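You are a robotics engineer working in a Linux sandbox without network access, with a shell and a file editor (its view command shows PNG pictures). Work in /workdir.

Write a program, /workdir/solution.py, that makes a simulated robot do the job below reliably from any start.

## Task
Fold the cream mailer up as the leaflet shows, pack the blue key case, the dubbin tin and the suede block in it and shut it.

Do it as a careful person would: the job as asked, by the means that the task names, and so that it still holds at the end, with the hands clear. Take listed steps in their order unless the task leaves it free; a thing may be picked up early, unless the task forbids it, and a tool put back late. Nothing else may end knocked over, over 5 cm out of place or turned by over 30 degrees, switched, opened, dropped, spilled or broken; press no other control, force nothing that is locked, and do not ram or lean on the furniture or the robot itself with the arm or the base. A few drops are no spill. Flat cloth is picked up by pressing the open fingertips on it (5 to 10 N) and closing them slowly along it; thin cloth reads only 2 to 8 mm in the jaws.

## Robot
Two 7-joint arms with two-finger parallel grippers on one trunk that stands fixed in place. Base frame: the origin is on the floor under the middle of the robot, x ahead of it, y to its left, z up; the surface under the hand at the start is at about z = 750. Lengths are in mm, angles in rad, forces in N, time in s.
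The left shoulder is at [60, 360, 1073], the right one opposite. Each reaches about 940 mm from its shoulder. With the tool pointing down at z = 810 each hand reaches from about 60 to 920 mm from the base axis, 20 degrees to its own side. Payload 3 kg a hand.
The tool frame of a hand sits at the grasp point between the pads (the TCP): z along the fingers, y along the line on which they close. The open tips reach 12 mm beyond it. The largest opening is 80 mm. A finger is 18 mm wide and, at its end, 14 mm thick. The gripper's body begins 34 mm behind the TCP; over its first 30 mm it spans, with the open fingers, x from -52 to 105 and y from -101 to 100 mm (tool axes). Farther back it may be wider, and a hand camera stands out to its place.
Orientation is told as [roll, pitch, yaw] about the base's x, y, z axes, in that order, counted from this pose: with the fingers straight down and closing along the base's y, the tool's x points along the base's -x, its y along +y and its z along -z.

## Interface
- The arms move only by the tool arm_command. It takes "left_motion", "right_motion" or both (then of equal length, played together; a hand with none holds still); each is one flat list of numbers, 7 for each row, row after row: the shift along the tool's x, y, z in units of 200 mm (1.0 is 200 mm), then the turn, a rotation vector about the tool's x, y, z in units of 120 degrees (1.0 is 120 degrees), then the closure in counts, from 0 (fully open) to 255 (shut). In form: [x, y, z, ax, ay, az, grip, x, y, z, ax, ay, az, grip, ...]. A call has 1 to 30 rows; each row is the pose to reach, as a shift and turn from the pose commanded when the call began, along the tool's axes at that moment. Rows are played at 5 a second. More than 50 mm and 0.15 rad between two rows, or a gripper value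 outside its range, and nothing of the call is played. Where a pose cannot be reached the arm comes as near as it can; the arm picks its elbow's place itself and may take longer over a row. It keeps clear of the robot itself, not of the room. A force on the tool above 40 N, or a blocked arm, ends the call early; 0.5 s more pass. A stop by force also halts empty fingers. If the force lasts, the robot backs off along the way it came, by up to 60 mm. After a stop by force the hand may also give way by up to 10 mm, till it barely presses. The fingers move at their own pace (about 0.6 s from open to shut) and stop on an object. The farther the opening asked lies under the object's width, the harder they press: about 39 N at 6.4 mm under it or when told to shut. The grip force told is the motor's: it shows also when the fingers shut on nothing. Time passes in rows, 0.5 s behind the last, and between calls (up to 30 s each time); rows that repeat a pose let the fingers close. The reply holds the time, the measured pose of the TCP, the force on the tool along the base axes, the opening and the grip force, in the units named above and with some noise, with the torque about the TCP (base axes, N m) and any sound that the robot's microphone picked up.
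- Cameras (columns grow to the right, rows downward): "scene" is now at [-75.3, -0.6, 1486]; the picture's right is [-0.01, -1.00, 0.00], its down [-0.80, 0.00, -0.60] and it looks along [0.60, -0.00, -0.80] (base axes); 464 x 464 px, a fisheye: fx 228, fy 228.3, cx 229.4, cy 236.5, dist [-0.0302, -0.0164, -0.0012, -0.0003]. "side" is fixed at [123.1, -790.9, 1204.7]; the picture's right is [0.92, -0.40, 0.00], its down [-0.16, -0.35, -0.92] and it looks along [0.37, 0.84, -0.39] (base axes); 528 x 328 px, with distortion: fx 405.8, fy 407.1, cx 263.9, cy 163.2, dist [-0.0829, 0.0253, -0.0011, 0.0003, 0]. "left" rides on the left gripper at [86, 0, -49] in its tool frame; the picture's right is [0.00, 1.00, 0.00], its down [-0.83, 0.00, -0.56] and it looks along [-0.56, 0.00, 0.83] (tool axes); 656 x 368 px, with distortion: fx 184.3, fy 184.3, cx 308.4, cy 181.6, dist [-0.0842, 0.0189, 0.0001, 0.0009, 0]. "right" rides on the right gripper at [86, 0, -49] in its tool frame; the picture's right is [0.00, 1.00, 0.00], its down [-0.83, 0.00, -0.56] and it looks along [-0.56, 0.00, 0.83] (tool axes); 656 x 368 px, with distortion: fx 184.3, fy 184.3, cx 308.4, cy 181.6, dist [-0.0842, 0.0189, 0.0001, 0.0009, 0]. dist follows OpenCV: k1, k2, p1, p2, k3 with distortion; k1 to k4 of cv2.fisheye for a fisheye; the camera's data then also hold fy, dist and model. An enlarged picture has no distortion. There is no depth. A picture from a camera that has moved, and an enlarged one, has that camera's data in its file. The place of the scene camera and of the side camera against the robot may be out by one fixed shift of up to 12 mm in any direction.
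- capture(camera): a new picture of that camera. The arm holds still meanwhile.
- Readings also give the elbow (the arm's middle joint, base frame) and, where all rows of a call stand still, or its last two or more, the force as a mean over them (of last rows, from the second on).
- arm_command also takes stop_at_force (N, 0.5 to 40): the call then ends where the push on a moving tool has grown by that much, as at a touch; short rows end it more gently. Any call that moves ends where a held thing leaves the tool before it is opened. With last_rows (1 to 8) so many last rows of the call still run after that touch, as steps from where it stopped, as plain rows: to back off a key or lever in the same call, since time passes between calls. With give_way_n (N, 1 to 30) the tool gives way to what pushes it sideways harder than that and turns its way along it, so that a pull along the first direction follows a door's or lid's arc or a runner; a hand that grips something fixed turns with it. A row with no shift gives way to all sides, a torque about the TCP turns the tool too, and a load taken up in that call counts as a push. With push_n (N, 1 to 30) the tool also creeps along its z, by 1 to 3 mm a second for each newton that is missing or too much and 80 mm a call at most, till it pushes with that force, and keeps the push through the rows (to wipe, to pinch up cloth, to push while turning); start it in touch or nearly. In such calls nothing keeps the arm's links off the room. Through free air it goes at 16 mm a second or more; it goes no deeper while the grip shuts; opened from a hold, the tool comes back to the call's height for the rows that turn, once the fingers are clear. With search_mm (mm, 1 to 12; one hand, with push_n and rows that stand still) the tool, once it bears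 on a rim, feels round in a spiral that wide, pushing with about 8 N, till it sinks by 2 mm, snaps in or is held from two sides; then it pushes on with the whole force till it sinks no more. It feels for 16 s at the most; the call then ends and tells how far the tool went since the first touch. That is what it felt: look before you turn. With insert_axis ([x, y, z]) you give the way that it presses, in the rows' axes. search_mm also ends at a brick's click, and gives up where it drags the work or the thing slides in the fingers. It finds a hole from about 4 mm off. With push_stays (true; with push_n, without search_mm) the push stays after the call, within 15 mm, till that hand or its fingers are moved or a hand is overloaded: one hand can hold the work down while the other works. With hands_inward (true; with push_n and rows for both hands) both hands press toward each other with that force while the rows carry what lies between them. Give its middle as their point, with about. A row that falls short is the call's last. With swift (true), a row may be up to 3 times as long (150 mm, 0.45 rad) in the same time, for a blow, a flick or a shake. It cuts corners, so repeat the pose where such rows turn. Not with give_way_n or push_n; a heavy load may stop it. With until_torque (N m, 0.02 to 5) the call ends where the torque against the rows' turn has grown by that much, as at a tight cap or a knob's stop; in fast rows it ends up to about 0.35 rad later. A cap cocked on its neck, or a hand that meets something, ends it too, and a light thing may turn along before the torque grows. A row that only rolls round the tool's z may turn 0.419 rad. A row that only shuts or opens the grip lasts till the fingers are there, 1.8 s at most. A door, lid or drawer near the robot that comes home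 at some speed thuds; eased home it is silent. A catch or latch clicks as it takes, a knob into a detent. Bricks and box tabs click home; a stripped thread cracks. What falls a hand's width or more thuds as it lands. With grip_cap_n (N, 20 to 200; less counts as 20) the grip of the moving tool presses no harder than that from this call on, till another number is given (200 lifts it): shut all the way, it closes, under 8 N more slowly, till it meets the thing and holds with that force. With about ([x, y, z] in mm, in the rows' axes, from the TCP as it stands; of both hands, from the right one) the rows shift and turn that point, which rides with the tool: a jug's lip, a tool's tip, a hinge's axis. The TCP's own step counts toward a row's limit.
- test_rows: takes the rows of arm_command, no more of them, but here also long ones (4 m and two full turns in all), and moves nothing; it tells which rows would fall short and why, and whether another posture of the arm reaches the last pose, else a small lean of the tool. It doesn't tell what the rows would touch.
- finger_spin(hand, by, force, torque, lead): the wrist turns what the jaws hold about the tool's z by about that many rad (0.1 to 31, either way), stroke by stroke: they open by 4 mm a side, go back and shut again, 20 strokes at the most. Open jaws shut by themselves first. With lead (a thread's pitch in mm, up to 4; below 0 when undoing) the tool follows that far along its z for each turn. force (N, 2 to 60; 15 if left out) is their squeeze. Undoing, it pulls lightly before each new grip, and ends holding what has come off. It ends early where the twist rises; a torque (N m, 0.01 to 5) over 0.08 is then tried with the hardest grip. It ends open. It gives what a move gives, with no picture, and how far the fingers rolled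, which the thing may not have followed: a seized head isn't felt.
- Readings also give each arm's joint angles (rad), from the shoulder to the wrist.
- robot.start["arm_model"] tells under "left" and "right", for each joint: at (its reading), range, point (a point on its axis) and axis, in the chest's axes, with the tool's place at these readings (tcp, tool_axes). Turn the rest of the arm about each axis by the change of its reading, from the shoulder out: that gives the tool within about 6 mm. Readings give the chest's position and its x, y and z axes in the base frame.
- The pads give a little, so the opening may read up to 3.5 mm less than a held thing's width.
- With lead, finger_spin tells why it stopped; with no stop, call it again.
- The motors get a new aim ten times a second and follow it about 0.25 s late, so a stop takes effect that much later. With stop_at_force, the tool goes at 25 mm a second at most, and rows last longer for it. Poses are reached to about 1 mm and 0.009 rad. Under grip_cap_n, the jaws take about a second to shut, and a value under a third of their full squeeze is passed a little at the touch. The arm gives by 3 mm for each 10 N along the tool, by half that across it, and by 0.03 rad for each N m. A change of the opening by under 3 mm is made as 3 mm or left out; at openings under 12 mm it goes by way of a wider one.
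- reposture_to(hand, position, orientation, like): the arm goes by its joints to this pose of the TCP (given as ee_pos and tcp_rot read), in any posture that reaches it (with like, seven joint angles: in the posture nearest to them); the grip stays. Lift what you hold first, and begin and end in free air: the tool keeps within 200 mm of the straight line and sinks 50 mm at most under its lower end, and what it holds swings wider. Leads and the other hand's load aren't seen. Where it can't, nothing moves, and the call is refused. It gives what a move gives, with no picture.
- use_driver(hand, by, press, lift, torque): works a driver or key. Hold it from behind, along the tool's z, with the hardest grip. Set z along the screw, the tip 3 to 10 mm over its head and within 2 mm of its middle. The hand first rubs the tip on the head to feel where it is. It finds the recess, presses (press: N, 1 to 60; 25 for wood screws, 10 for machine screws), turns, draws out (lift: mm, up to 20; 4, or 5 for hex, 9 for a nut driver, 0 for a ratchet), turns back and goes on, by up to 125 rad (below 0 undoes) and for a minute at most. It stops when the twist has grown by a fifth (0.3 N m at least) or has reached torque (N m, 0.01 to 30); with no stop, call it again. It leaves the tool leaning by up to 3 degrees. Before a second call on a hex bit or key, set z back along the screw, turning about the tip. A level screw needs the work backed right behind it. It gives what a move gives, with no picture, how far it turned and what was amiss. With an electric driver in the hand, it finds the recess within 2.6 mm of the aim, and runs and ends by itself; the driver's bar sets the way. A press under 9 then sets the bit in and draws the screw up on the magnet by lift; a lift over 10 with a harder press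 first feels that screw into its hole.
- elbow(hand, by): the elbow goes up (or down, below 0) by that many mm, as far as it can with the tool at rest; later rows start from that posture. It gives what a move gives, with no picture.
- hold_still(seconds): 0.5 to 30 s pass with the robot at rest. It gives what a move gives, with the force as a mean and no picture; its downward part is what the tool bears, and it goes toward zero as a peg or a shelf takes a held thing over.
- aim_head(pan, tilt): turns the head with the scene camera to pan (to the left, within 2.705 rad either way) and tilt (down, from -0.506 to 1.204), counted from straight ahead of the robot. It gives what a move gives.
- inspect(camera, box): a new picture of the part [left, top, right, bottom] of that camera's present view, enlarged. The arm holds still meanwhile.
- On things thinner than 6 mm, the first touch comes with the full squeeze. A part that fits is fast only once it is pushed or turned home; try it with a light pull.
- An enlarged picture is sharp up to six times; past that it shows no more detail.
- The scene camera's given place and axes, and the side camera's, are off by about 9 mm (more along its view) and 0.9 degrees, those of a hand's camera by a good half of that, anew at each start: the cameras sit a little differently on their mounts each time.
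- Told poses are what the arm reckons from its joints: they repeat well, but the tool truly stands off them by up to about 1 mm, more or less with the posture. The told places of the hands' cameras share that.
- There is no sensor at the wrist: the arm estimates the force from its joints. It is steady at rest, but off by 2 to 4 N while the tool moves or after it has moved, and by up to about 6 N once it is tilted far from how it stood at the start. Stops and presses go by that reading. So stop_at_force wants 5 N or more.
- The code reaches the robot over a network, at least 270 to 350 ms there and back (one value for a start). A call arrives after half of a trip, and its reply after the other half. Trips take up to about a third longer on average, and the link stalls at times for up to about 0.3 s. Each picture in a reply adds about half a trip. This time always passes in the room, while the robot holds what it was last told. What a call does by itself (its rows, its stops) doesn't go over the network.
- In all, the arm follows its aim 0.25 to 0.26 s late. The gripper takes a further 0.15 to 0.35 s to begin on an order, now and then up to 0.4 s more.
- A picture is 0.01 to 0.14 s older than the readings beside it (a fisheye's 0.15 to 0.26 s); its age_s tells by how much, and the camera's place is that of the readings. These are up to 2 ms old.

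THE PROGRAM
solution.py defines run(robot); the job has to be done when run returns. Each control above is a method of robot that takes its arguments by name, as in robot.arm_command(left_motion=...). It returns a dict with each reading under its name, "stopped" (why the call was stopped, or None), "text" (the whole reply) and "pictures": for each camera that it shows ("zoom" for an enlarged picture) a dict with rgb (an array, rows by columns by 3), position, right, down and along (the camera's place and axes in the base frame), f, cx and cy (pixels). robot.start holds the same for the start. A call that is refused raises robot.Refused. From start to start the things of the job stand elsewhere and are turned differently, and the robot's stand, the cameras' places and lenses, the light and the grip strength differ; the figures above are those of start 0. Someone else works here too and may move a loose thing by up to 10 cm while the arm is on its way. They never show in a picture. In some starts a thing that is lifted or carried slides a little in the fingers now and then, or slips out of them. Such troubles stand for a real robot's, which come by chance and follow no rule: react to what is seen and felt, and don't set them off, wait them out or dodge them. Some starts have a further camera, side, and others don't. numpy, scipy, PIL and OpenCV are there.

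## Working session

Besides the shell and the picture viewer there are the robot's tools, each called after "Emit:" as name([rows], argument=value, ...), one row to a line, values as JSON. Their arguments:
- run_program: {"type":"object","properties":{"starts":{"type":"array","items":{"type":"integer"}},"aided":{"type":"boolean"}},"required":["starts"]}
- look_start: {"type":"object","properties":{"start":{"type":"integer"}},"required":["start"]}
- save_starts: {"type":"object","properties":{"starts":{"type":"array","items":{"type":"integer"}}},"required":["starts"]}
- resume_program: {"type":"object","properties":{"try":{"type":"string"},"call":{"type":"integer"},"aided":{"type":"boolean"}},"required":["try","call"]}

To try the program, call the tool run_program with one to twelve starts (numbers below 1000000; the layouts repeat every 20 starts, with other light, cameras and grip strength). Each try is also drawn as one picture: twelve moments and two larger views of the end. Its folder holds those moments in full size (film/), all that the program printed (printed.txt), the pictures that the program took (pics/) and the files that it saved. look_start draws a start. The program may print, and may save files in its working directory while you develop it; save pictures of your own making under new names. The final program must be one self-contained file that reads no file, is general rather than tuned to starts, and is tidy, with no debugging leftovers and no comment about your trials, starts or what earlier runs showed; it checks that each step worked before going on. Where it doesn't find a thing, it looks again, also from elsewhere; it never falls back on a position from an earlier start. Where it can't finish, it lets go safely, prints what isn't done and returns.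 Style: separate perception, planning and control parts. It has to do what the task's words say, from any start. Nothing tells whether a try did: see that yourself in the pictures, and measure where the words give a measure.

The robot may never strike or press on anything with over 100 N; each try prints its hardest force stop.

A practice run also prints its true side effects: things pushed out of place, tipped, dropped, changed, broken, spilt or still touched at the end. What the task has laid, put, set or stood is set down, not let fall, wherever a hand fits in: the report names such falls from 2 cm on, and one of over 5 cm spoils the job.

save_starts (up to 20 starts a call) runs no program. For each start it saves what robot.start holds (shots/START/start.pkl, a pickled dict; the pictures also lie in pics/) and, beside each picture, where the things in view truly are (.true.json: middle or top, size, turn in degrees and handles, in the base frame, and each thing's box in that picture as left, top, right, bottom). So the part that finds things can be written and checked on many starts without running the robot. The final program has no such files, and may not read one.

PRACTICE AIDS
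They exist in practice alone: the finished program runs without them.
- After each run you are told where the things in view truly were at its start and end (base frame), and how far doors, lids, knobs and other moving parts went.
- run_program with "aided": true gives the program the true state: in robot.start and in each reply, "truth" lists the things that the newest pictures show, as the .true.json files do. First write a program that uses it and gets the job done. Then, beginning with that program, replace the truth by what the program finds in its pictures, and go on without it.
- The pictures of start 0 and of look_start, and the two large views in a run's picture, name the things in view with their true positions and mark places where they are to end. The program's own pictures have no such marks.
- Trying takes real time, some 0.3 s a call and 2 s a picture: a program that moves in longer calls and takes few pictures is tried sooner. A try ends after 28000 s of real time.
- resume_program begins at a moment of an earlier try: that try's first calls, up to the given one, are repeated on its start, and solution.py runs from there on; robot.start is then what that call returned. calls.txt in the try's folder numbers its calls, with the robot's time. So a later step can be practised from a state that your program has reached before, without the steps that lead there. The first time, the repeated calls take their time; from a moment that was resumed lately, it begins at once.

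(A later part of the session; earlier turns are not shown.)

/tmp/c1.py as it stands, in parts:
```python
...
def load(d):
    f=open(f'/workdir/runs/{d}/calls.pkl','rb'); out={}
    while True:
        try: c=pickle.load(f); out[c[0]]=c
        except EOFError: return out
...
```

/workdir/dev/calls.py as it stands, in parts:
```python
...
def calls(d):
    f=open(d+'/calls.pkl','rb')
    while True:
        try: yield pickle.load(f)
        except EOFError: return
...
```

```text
truly, parts that move: cream mailer right front ear turns from 90 (shut) to 0 (open) degrees: -0 at the start, -10.3 to 161.5 on the way, 89.5 at the end; cream mailer front wall turns from 90 (shut) to 0 (open) degrees: 0 at the start, 0 to 142.3 on the way, 89.4 at the end; cream mailer right outer wall turns from 90 (shut) to 0 (open) degrees: -0 at the start, -0 to 90.4 on the way, 89.5 at the end; cream mailer right wall top turns from 90 (shut) to 0 (open) degrees: 0 at the start, -0.1 to 92.8 on the way, 91.6 at the end; cream mailer right inner wall turns from 90 (shut) to 0 (open) degrees: 0 at the start, -0.1 to 109.3 on the way, 87.7 at the end; cream mailer left lid wing turns from 90 (shut) to 0 (open) degrees: 0 at the start, 0 to 172 on the way, 100.2 at the end; cream mailer left back ear turns from 90 (shut) to 0 (open) degrees: 0 at the start, -18.4 to 150.5 on the way, 89.5 at the end; cream mailer left inner wall turns from 90 (shut) to 0 (open) degrees: 0 at the start, 0 to 108.3 on the way, 88.8 at the end
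The mailer is folded, packed and shut.

start 563: the program ran to its end; ended at 1339 s after 604 calls; force stops 5, the hardest at 40 N; side effects: none; picture: runs/074_start563/film.png
truly, at the start (base frame, mm): cream mailer middle [492.0, 107.0, 751.0], turned -52.0 degrees; blue key case middle [667.0, 376.0, 758.0], turned 166.0 degrees; cream mailer inside top [495.0, 110.0, 753.0], turned -52.0 degrees; dubbin tin middle [491.0, -146.0, 758.0], turned 54.0 degrees; suede block middle [702.0, -169.0, 758.0], turned 7.0 degrees; cream mailer left back ear middle [488.0, 251.0, 751.0], turned to 0.0 degrees (shut 90.0, open 0.0); cream mailer left outer wall middle [415.0, 205.0, 751.0], turned to -0.0 degrees (shut 90.0, open 0.0); cream mailer left wall top middle [394.0, 231.0, 751.0], turned to 0.0 degrees (shut 90.0, open 0.0); cream mailer left inner wall middle [374.0, 257.0, 751.0], turned to 0.0 degrees (shut 90.0, open 0.0); cream mailer left lid wing middle [563.0, 297.0, 751.0], turned to 0.0 degrees (shut 90.0, open 0.0); cream mailer back wall middle [560.0, 161.0, 751.0], turned to -0.0 degrees (shut 90.0, open 0.0); cream mailer left front ear middle [354.0, 144.0, 751.0], turned to -0.0 degrees (shut 90.0, open 0.0); cream mailer right inner wall middle [611.0, -43.0, 751.0], turned to 0.0 degrees (shut 90.0, open 0.0); cream mailer lid middle [627.0, 214.0, 751.0], turned to -0.0 degrees (shut 90.0, open 0.0); cream mailer right wall top middle [590.0, -16.0, 751.0], turned to 0.0 degrees (shut 90.0, open 0.0); cream mailer front wall middle [424.0, 54.0, 751.0], turned to 0.0 degrees (shut 90.0, open 0.0)
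truly, at the end (base frame, mm): cream mailer middle [495.0, 100.0, 751.0], turned -93.0 degrees; blue key case middle [499.0, 143.0, 761.0], turned 178.0 degrees; cream mailer inside top [499.0, 100.0, 753.0], turned -93.0 degrees; dubbin tin middle [497.0, 59.0, 761.0], turned 59.0 degrees; suede block middle [499.0, 102.0, 761.0], turned -2.0 degrees; cream mailer left wall top middle [500.0, 190.0, 813.0], turned to 89.2 degrees (shut 90.0, open 0.0); cream mailer left lid wing middle [501.0, 178.0, 789.0], turned to 99.9 degrees (shut 90.0, open 0.0); cream mailer left outer wall middle [500.0, 193.0, 782.0], turned to 89.5 degrees (shut 90.0, open 0.0); cream mailer left front ear middle [468.0, 192.0, 781.0], turned to 89.5 degrees (shut 90.0, open 0.0); cream mailer left inner wall middle [500.0, 186.0, 783.0], turned to 90.1 degrees (shut 90.0, open 0.0); cream mailer left back ear middle [532.0, 188.0, 781.0], turned to 89.5 degrees (shut 90.0, open 0.0); cream mailer lid middle [497.0, 100.0, 811.0], turned to 91.4 degrees (shut 90.0, open 0.0); cream mailer tuck flap middle [442.0, 103.0, 783.0], turned to 88.1 degrees (shut 90.0, open 0.0); cream mailer front wall middle [438.0, 103.0, 782.0], turned to 89.5 degrees (shut 90.0, open 0.0); cream mailer back wall middle [552.0, 97.0, 782.0], turned to 89.9 degrees (shut 90.0, open 0.0); cream mailer right wall top middle [490.0, 10.0, 812.0], turned to 92.8 degrees (shut 90.0, open 0.0)
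truly, parts that move: cream mailer left back ear turns from 90 (shut) to 0 (open) degrees: 0 at the start, -19.9 to 150.2 on the way, 89.5 at the end; cream mailer left outer wall turns from 90 (shut) to 0 (open) degrees: -0 at the start, -0.4 to 90.4 on the way, 89.5 at the end; cream mailer left wall top turns from 90 (shut) to 0 (open) degrees: 0 at the start, -0.2 to 89.7 on the way, 89.2 at the end; cream mailer left inner wall turns from 90 (shut) to 0 (open) degrees: 0 at the start, 0 to 108.5 on the way, 90.1 at the end; cream mailer left lid wing turns from 90 (shut) to 0 (open) degrees: 0 at the start, 0 to 172 on the way, 99.9 at the end; cream mailer back wall turns from 90 (shut) to 0 (open) degrees: -0 at the start, -0.1 to 146 on the way, 89.9 at the end; cream mailer left front ear turns from 90 (shut) to 0 (open) degrees: -0 at the start, -19.8 to 165.4 on the way, 89.5 at the end; cream mailer right inner wall turns from 90 (shut) to 0 (open) degrees: 0 at the start, -0.1 to 109.8 on the way, 86.6 at the end
The mailer is folded, packed and shut.
```

```bash
cd /workdir && cp solution.py solution_074.py && ls runs/074_start352/film && python3 - <<'E'
from PIL import Image, ImageDraw
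import glob
W=Image.new('RGB',(1600,900))
for i,d in enumerate(sorted(glob.glob('runs/074_start*'))):
    f=sorted(glob.glob(d+'/pics/*_zoom.png'),key=lambda p:int(p.split('/')[-1].split('_')[0]))[-3]
    im=Image.open(f).convert('RGB'); im.thumbnail((400,300)); ImageDraw.Draw(im).text((4,4),d[-3:],fill='yellow'); W.paste(im,((i%4)*400,(i//4)*300))
W.save('/tmp/m.png')
E
```

```text
00_0s.png
01_34s.png
02_77s.png
03_116s.png
04_163s.png
05_233s.png
06_325s.png
07_456s.png
08_629s.png
09_742s.png
10_873s.png
11_1000s.png
```

View /tmp/m.png

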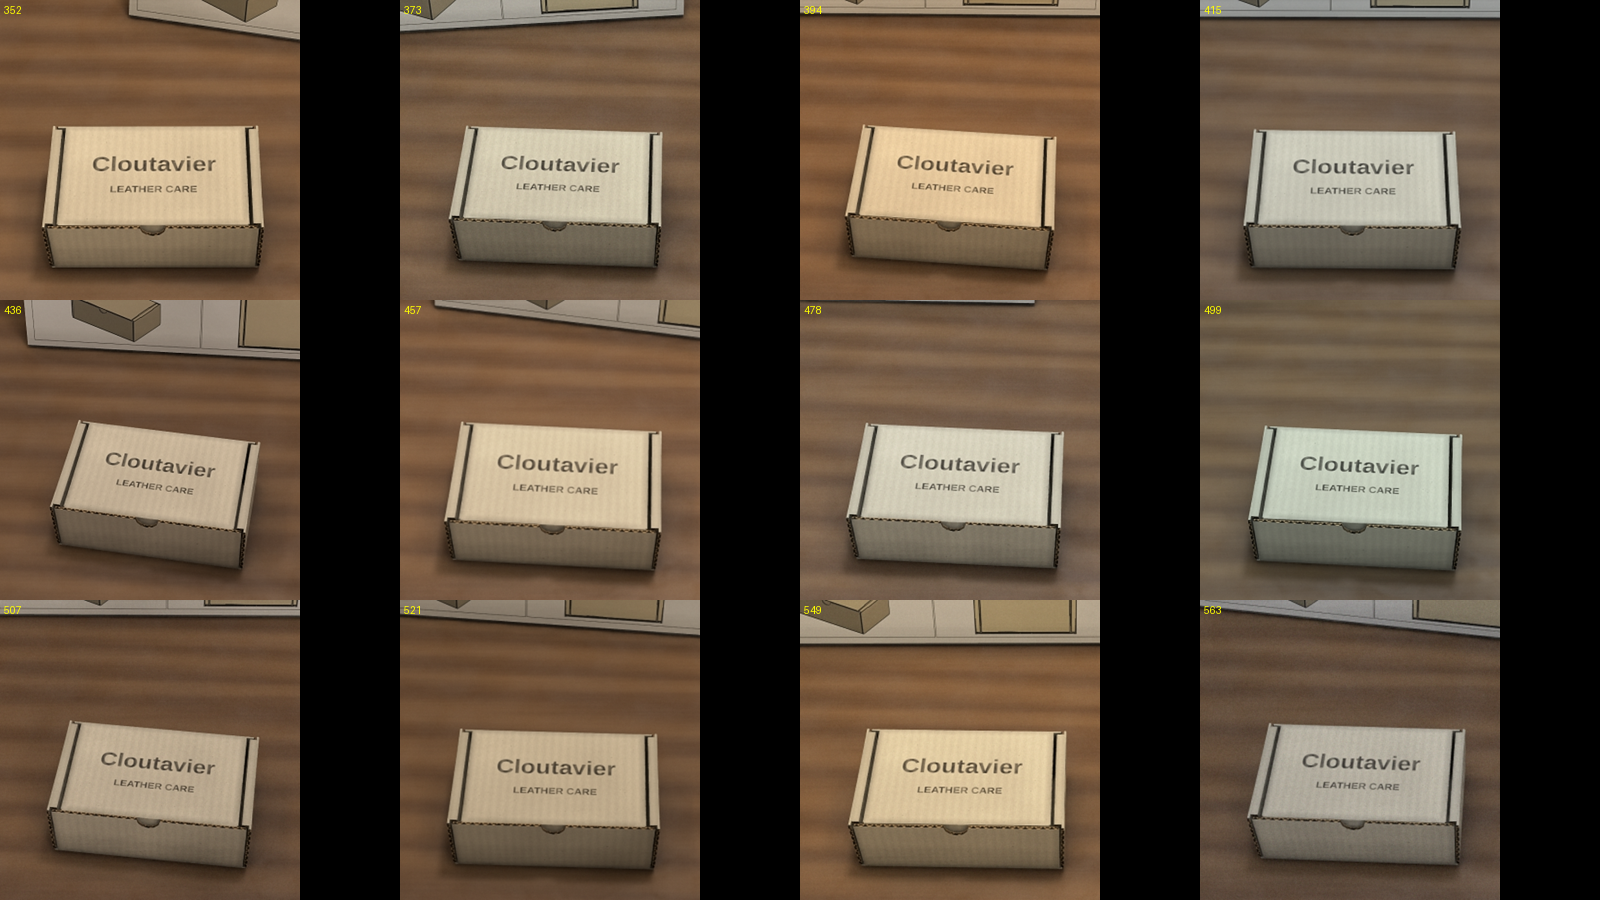

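View /workdir/runs/074_start394/film.png

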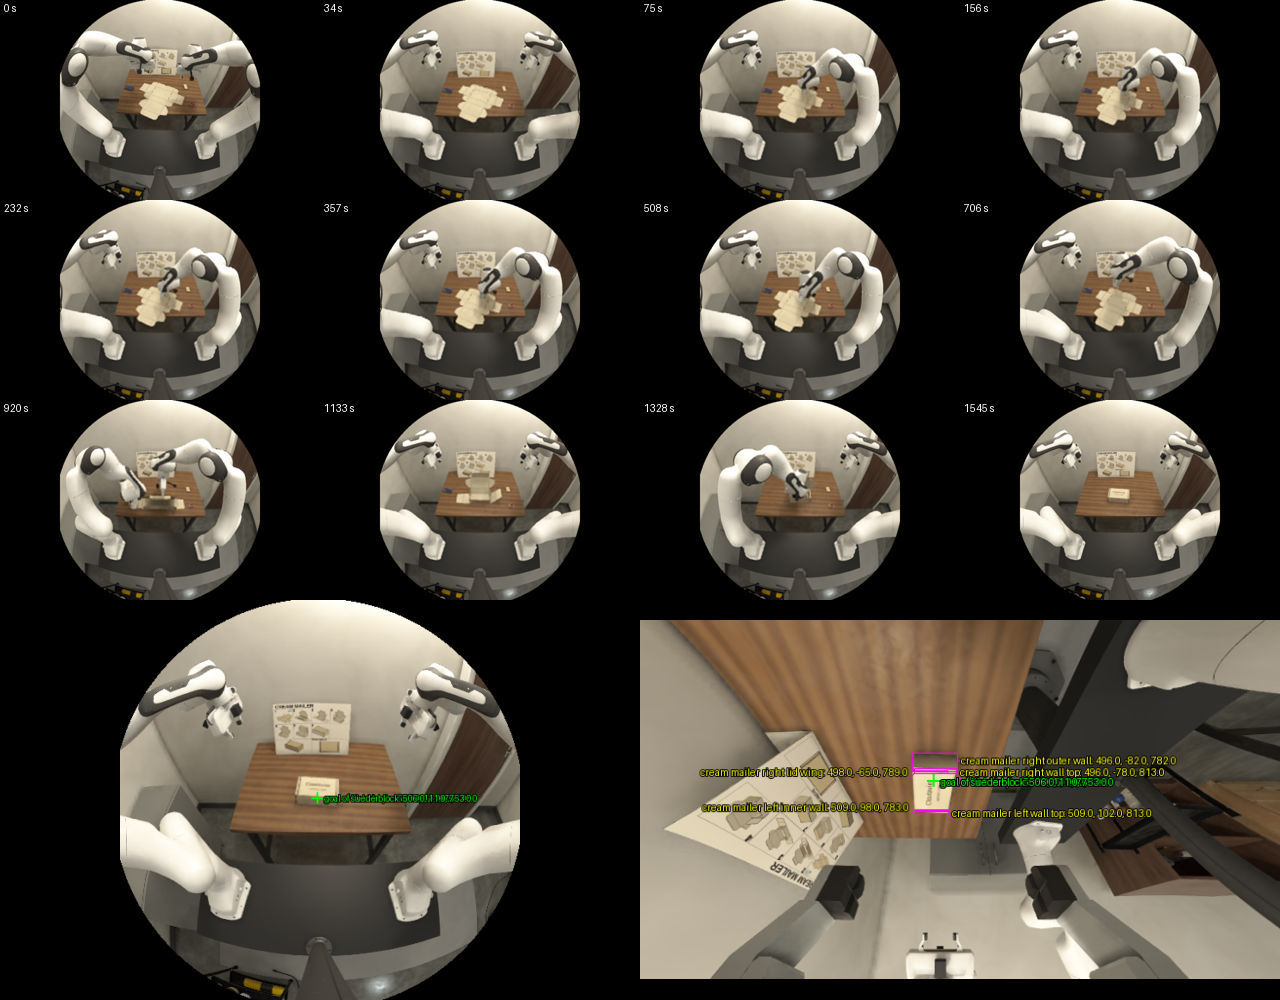

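```bash
cd /workdir && sed -n '/^class Pry/,/^def /p' src/c_planning.py | head -90; grep -E 'lever|look' runs/067_start99/log.txt | sed -n 1,42p | sed -E 's/ (lb|lf|rb|rf|rI|rO|rT|lI|lO|lT|T|L|lW|rW)=-?[0-9]+(\[[-+0-9]+\])?//g' | cut -c1-200
```

```text
class Pry:
    """Lifting a flap by its edge.

    One fingertip lies against the edge while the other presses the card behind the crease. The
    jaws squeeze lightly and the hand rocks on the pressing finger, so that the edge goes up.
    """
    # The flap's direction, its crease, its length and the place along it for the fingers.
    FLAPS = {'front': (-1, -56.5, 60.3, -35), 'tuck': (1, 227, 54, -20)}
    ENOUGH = {'front': 20, 'tuck': 23}      # the fold at which a finger gets under the flap
    PRESS = 26.0        # N on the card
    SQUEEZE = 12.5      # N on the edge; with much more the pressing finger skids

    def __init__(self, flap, angle=0.0):
        self.out, self.crease, self.length, self.x = self.FLAPS[flap]
        self.reach, height = self.length * cos(angle), self.length * sin(angle)
        self.flat = height < 4
        self.behind = min(17, 76 - self.reach)
        self.raised = max(0, height - 9)
        self.slant = np.degrees(np.arcsin(self.raised / (self.reach + self.behind + 11)))

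    def look(self):
        return aim((self.x + 50, self.crease + self.out * 10, 150), tool(0), 80)

    def straddle(self):
        width = self.reach + self.behind

        def at(gap, z, tilt):
            return aim((self.x, self.crease + self.out * (self.reach + gap), z + self.raised),
                       tool(0, 0, self.out * (tilt + self.slant)), width, -self.out * width / 2)

        return ([at(6, z, -3.5) for z in (60, 7, 7, 4.5, 3, 2)]
                + [at(gap, 1, -3.5) for gap in (4, 2, 0)]
                + [at(-2, *step) for step in ((0.8, -3), (0.5, -2), (-0.5, -1), (-2.5, 0.5),
                                              (-5, 1), (-5, 1))])

    def rocked(self, held, angle):
        pivot = held.tcp + held.axes @ (0, self.out * (held.width / 2 + 11), 9)
        return swung(held, pivot, X, self.out * angle)

    def easing(self, force):
        """The shift that leaves the right press and next to no drag on the card."""
        return (force - (0, 2 * self.out, self.PRESS)) * (0.13, 0.13, 0.38)

    def levelling(self, measured):
        """The rocking that brings the free fingertip to just above the table."""
        below = self.out * measured.axes[2, 1] * (measured.width + 14)
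        if not self.flat or 1.45 < below < 1.9:
            return 0.0
        return min(0.5, np.degrees((below - 1.7) / (measured.width + 14)))

    def tilts(self):
        """The rocking that lifts the flap, in legs between which the squeeze is topped up."""
        legs = ((2, 5, 8, 12, 16), (19, 22), (25, 28), (31, 34))
        return [[max(0, tilt - self.slant) for tilt in leg] for leg in legs if leg[-2] > self.slant]

    def lifted(self, held, angle):
        return moved(self.rocked(held, angle),
                     -self.out * 3 * np.radians(angle) * Y - min(angle / 12, 1.5) * Z)

    def leave(self, held):
        rising = [jaws(moved(held, z * Z), held.width + 4) for z in (5, 12, 18)]
        above = aim((self.x, self.crease + self.out * (self.length - 36), 45), tool(0), 78)
        return rising + [above, self.look()]


def front_spot(x, up, angle):
== STEP 0 look the table over (call 0)
   look 1s s0.86 at (535.3 36.6 82.6) err (0.3 -0.5 0.4) 
#50 100s lever:1956 R(-35.3 -77.0 2.7)(-3 5 15) w76.1 | (-0 3 1) y-1 t0  
#51 101s lever:1961 R(-35.1 -77.2 1.7)(-5 7 23) w76.2 g2 | (-0 3 1) y-1 t0  
#52 102s lever:1961 R(-35.1 -77.0 2.0)(-3 3 23) w75.7 | (-0 3 1) y-1 t0  
#53 104s lever:1961 R(-35.1 -77.0 2.0)(-3 3 24) w75.7 | (-0 3 1) y-1 t0  
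#54 105s lever:1961 R(-35.1 -76.9 2.0)(-0 1 25) w75.5 | (-0 3 1) y-1 t0  
#55 106s lever:1964 R(-35.4 -77.3 2.6)(0 3 2) w71.6 | (-1 8 1) y-1 t0  !! stopped in row 2 (right hand): the force on the tool passed its limit at 40 N (the reading
   look 10s s0.84 at (526.3 37.2 82.4) err (-0.2 -0.4 0.3)
   look 1s s0.87 at (526.9 37.7 82.4) err (0.5 -0.8 0.3)
#68 139s lever:1956 R(-34.9 -76.8 3.0)(-4 3 15) w76.2 | (-0 4 1) y-0 t0  
#69 140s lever:1961 R(-35.0 -76.9 2.0)(-3 3 22) w76.4 g2 | (-0 4 1) y-0 t0  
#70 142s lever:1961 R(-35.0 -76.9 1.9)(-4 2 25) w76.3 | (-0 4 1) y-0 t0  
#71 143s lever:1961 R(-35.0 -76.8 2.3)(-2 1 27) w76.0 | (-0 4 1) y-0 t0  
#72 144s lever:1961 R(-35.0 -76.8 2.3)(-2 1 27) w76.0 | (-0 4 1) y-0 t0  
#73 145s lever:1961 R(-34.9 -76.7 2.2)(-1 2 25) w76.0 | (-0 4 1) y-0 t0  
#74 146s lever:1964 R(-35.0 -76.7 2.5)(-0 -0 1) w73.0 | (-1 11 1) y-0 t0  !! stopped in row 2 (right hand): the force on the tool passed its limit at 40 N (the reading
   look 8s s0.83 at (516.2 37.8 82.3) err (0.1 -0.2 0.3)
   look 1s s0.86 at (516.6 38.2 82.2) err (0.5 -0.5 0.3)
#87 177s lever:1956 R(-35.6 -76.9 3.0)(-2 6 16) w76.4 | (0 4 1) y-0 t0  
#88 178s lever:1961 R(-35.2 -77.2 1.9)(-2 3 25) w76.2 | (0 4 1) y-0 t0  
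#89 179s lever:1961 R(-35.2 -77.2 1.8)(-4 3 26) w76.3 | (0 4 1) y-0 t0  
#90 180s lever:1961 R(-35.3 -77.1 1.9)(-2 1 24) w76.0 | (0 4 1) y-0 t0  
#91 182s lever:1964 R(-35.2 -76.8 2.3)(1 2 3) w72.0 | (-0 7 2) y-0 t0  !! stopped in row 3 (right hand): the force on the tool passed its limit at 40 N (the reading
   look 7s s0.84 at (509.8 39.5 82.3) err (0.2 -0.6 0.1)
   look 1s s0.86 at (510.2 39.9 82.3) err (0.6 -0.9 0.1)
#104 211s lever:1956 R(-34.0 -77.2 2.6)(-1 5 17) w76.3 | (-0 3 1) y-0 t0  
#105 212s lever:1961 R(-34.0 -76.9 2.1)(-4 3 25) w76.2 | (-0 3 1) y-0 t0  
#106 213s lever:1961 R(-34.0 -76.8 2.0)(-3 1 24) w76.0 | (-0 3 1) y-0 t0  
#107 215s lever:1964 R(-34.0 -76.6 2.0)(-4 3 26) w75.5 g12 | (-0 3 1) y-0 t0  
#108 217s lever:1970 R(-33.6 -73.9 13.2)(-1 2 22) w71.8 | (-0 2 1) y-0 t0 F=1 
#109 220s lever:1974 R(14.6 -66.9 150.4)(-0 -1 -1) w79.9 | (-0 4 2) y-0 t0 F=1 
   look 1s s0.86 at (506.5 40.7 82.2) err (0.5 -0.4 0.2)
   look 1s s0.86 at (506.5 40.7 82.2) err (0.5 -0.4 0.2)
#119 240s lever:1956 R(-34.1 -77.4 3.2)(-1 1 16) w76.0 | (-0 3 1) y-0 t0 F=1 
#120 241s lever:1961 R(-34.3 -77.3 1.8)(-4 4 23) w76.3 | (-0 3 1) y-0 t0 F=1 
#121 242s lever:1961 R(-34.1 -77.3 2.0)(-1 3 24) w76.0 | (-0 3 1) y-0 t0 F=1 
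#122 244s lever:1961 R(-34.1 -77.2 2.0)(-1 1 26) w75.8 | (-0 3 1) y-0 t0 F=1 
#123 245s lever:1964 R(-33.7 -77.1 2.2)(1 2 2) w71.9 | (-1 7 2) y-0 t0 F=1 !! stopped in row 1 (right hand): the force on the tool passed its limit at 40 N (the reading
   look 10s s0.83 at (497.8 41.7 82.1) err (-0.0 -0.4 0.2)
   look 1s s0.86 at (520.8 39.2 82.1) err (0.3 -0.7 0.1)
#144 297s lever:1956 R(-35.2 -77.2 3.0)(-4 3 17) w76.3 | (0 4 1) y-0 t0 F=1 
```

```bash
cd /workdir && ls -d runs/06[3-6]*; ls -la dev/x_pry*.py; tail -42 dev/x_pry4.py; python3 - <<'E'
import pickle
f=open('/workdir/runs/067_start99/calls.pkl','rb')
while True:
    n,name,kw,told,post,r=pickle.load(f)
    if n in(55,107): print(n,r['text'][:900]); print()
    if n>107: break
E
```

```text
runs/063_start99
runs/064_start99
runs/065_start72
runs/066_start68
runs/066_start71
runs/066_start72
runs/066_start86
runs/066_start97
runs/066_start99
-rw-r--r-- 1 agent agent 2533 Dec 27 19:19 dev/x_pry.py
-rw-r--r-- 1 agent agent 2079 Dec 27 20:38 dev/x_pry2.py
-rw-r--r-- 1 agent agent 2032 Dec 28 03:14 dev/x_pry3.py
-rw-r--r-- 1 agent agent 2135 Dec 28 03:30 dev/x_pry4.py

def trial(job,hand,x,yaw,lean,cap):
    below=1.7; pry=Pry('front',job.fold('front')); pry.x=x
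    rd=lambda k: job.arms.reading[hand.name+'_'+k]
    def tq(): return (np.array(rd('wrist_torque'))@job.arms.at(hand.name).axes)[0]
    def lev():
        m=hand.measured; b=pry.out*m.axes[2,1]*(m.width+14)
        return b,(0.0 if -0.25<b-below<0.2 else min(0.5,np.degrees((b-below)/(m.width+14))))
    t0=tq()
    piv=np.array([x,-116.8,2]); hand.play([swung(swung(a,piv,Z,yaw),piv,Y,lean) for a in pry.straddle()],grip_cap_n=cap)
    for _ in range(5):
        rock,shift=lev()[1],pry.easing(hand.force)
        if not rock and np.abs(shift/(0.5,0.5,0.9)).max()<1: break
        hand.play([moved(pry.rocked(hand.held,rock),shift)]*2)
    out='b=%.2f f=%.0f tq=%.2f(%.2f)'%(lev()[0],hand.push,tq(),t0)
    try:
        held=jaws(hand.held,hand.width); width=held.width-4
        hand.play([jaws(moved(held,-0.05*row*Z),width) for row in range(1,5)],grip_cap_n=20)
        out+=' g=%.0f'%hand.grip
        stiffness=np.clip(hand.grip/max(hand.width-width,1),1.5,4); closing=(pry.SQUEEZE-hand.grip)/stiffness
        width-=max(closing,3.05) if closing>1.5 else 0
        hand.play([jaws(pry.lifted(held,a),width) for a in (2,5,8,8)])
        out+=' g=%.0f F=%s'%(hand.grip,SPY.fresh.get('front',{}).get('now'))
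        hand.play(pry.leave(jaws(hand.held,hand.width)),grip_cap_n=200); job.arms.settle(hand.name)
    except Blocked as e:
        out+=' BLOCKED '+str(e)[:18]; hand.back_off()
    return out
VAR=[(-35,0,0,20),(0,0,0,200),(-35,4,0,200),(-35,0,3,200),(35,0,0,200)]
def stand_front(self):
    hand=self.front_hand(self.mailer.yaw)
    for rep in range(4):
        for v in VAR:
            pry=Pry('front',0)
            if rep==0 and v==VAR[0]: hand.set_out([pry.look()],pry.straddle(),[pry.lifted(pry.straddle()[-1],34)])
            else: hand.travel(pry.look())
            self.look(cameras=(hand.name,))
            try: res=trial(self,hand,*v)
            except Blocked as e:
                res='EARLY '+str(e)[:40]; hand.back_off()
            log('TRIAL',v,res,'at %.0f'%self.mailer.x)
Job.stand_front=stand_front
55 time_s: 106.3
left_ee_pos: [479.3, 300.1, 1150.1]
left_tcp_rot: [0.002, -0.262, -1.573]
left_contact_force: [0.4, 2.5, 0.7]
left_wrist_torque: [-0.09, -0.07, 0.03]
left_grip_width: 80.0
left_finger_force: 0.0
left_joint angles: [0.077, -0.438, -0.038, 2.33, 0.26, 1.246, -1.613]
left_elbow: [1.0, 367.9, 1393.8]
right_ee_pos: [607.7, -8.6, 764.6]
right_tcp_rot: [0.021, -0.007, 1.442]
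right_contact_force: [-3.0, 0.4, 1.5]
right_wrist_torque: [-0.24, -0.19, -0.14]
right_grip_width: 71.6
right_finger_force: 0.3
right_joint angles: [0.496, 0.773, 0.077, 1.766, -0.061, 0.614, -0.841]
right_elbow: [303.0, -221.9, 1241.9]
right joints allow a turn about the tool's z of: [3.491, -3.316]
chest position: [-0.1, -0.0, 1073.2]
chest axes: [[1.0, 0.0, 0.0001], [0.0, 1.0, 0.0], [-0.0001, 0.0, 1.0]]
head pan, tilt: [0.002, 0.93]
stops so far: 1, the hardest at 40 N
stopped in row 2 (right hand): the forc

107 time_s: 215.3
left_ee_pos: [478.8, 299.7, 1150.4]
left_tcp_rot: [0.004, -0.262, -1.573]
left_contact_force: [1.4, 0.8, 0.7]
left_wrist_torque: [0.13, 0.0, 0.04]
left_grip_width: 80.0
left_finger_force: 0.1
left_joint angles: [0.079, -0.438, -0.038, 2.332, 0.26, 1.246, -1.611]
left_elbow: [1.0, 367.9, 1393.8]
right_ee_pos: [581.7, -4.2, 764.0]
right_tcp_rot: [0.021, -0.007, 1.441]
right_contact_force: [-3.6, -3.3, 25.9]
right_wrist_torque: [-0.01, 1.0, -0.15]
right_grip_width: 75.5
right_finger_force: 11.9
right_joint angles: [0.386, 0.747, 0.213, 1.845, -0.23, 0.585, -0.705]
right_elbow: [307.1, -241.0, 1250.2]
right joints allow a turn about the tool's z of: [3.491, -3.316]
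chest position: [-0.5, -0.2, 1073.0]
chest axes: [[1.0, 0.0, 0.0005], [0.0, 1.0, 0.0001], [-0.0005, -0.0001, 1.0]]
head pan, tilt: [0.002, 0.93]
stops so far: 3, the hardest at 40 N
```

```bash
cd /workdir && cmp solution.py solution_074.py && echo same && python3 -c "import ast;ast.parse(open('solution.py').read());print('parses')" && wc -l solution.py && grep -n -i -E "truth|open\(|pickle|imwrite|np\.save|start [0-9]|trial|debug" solution.py | head -20
```

```text
same
parses
2392 solution.py
```

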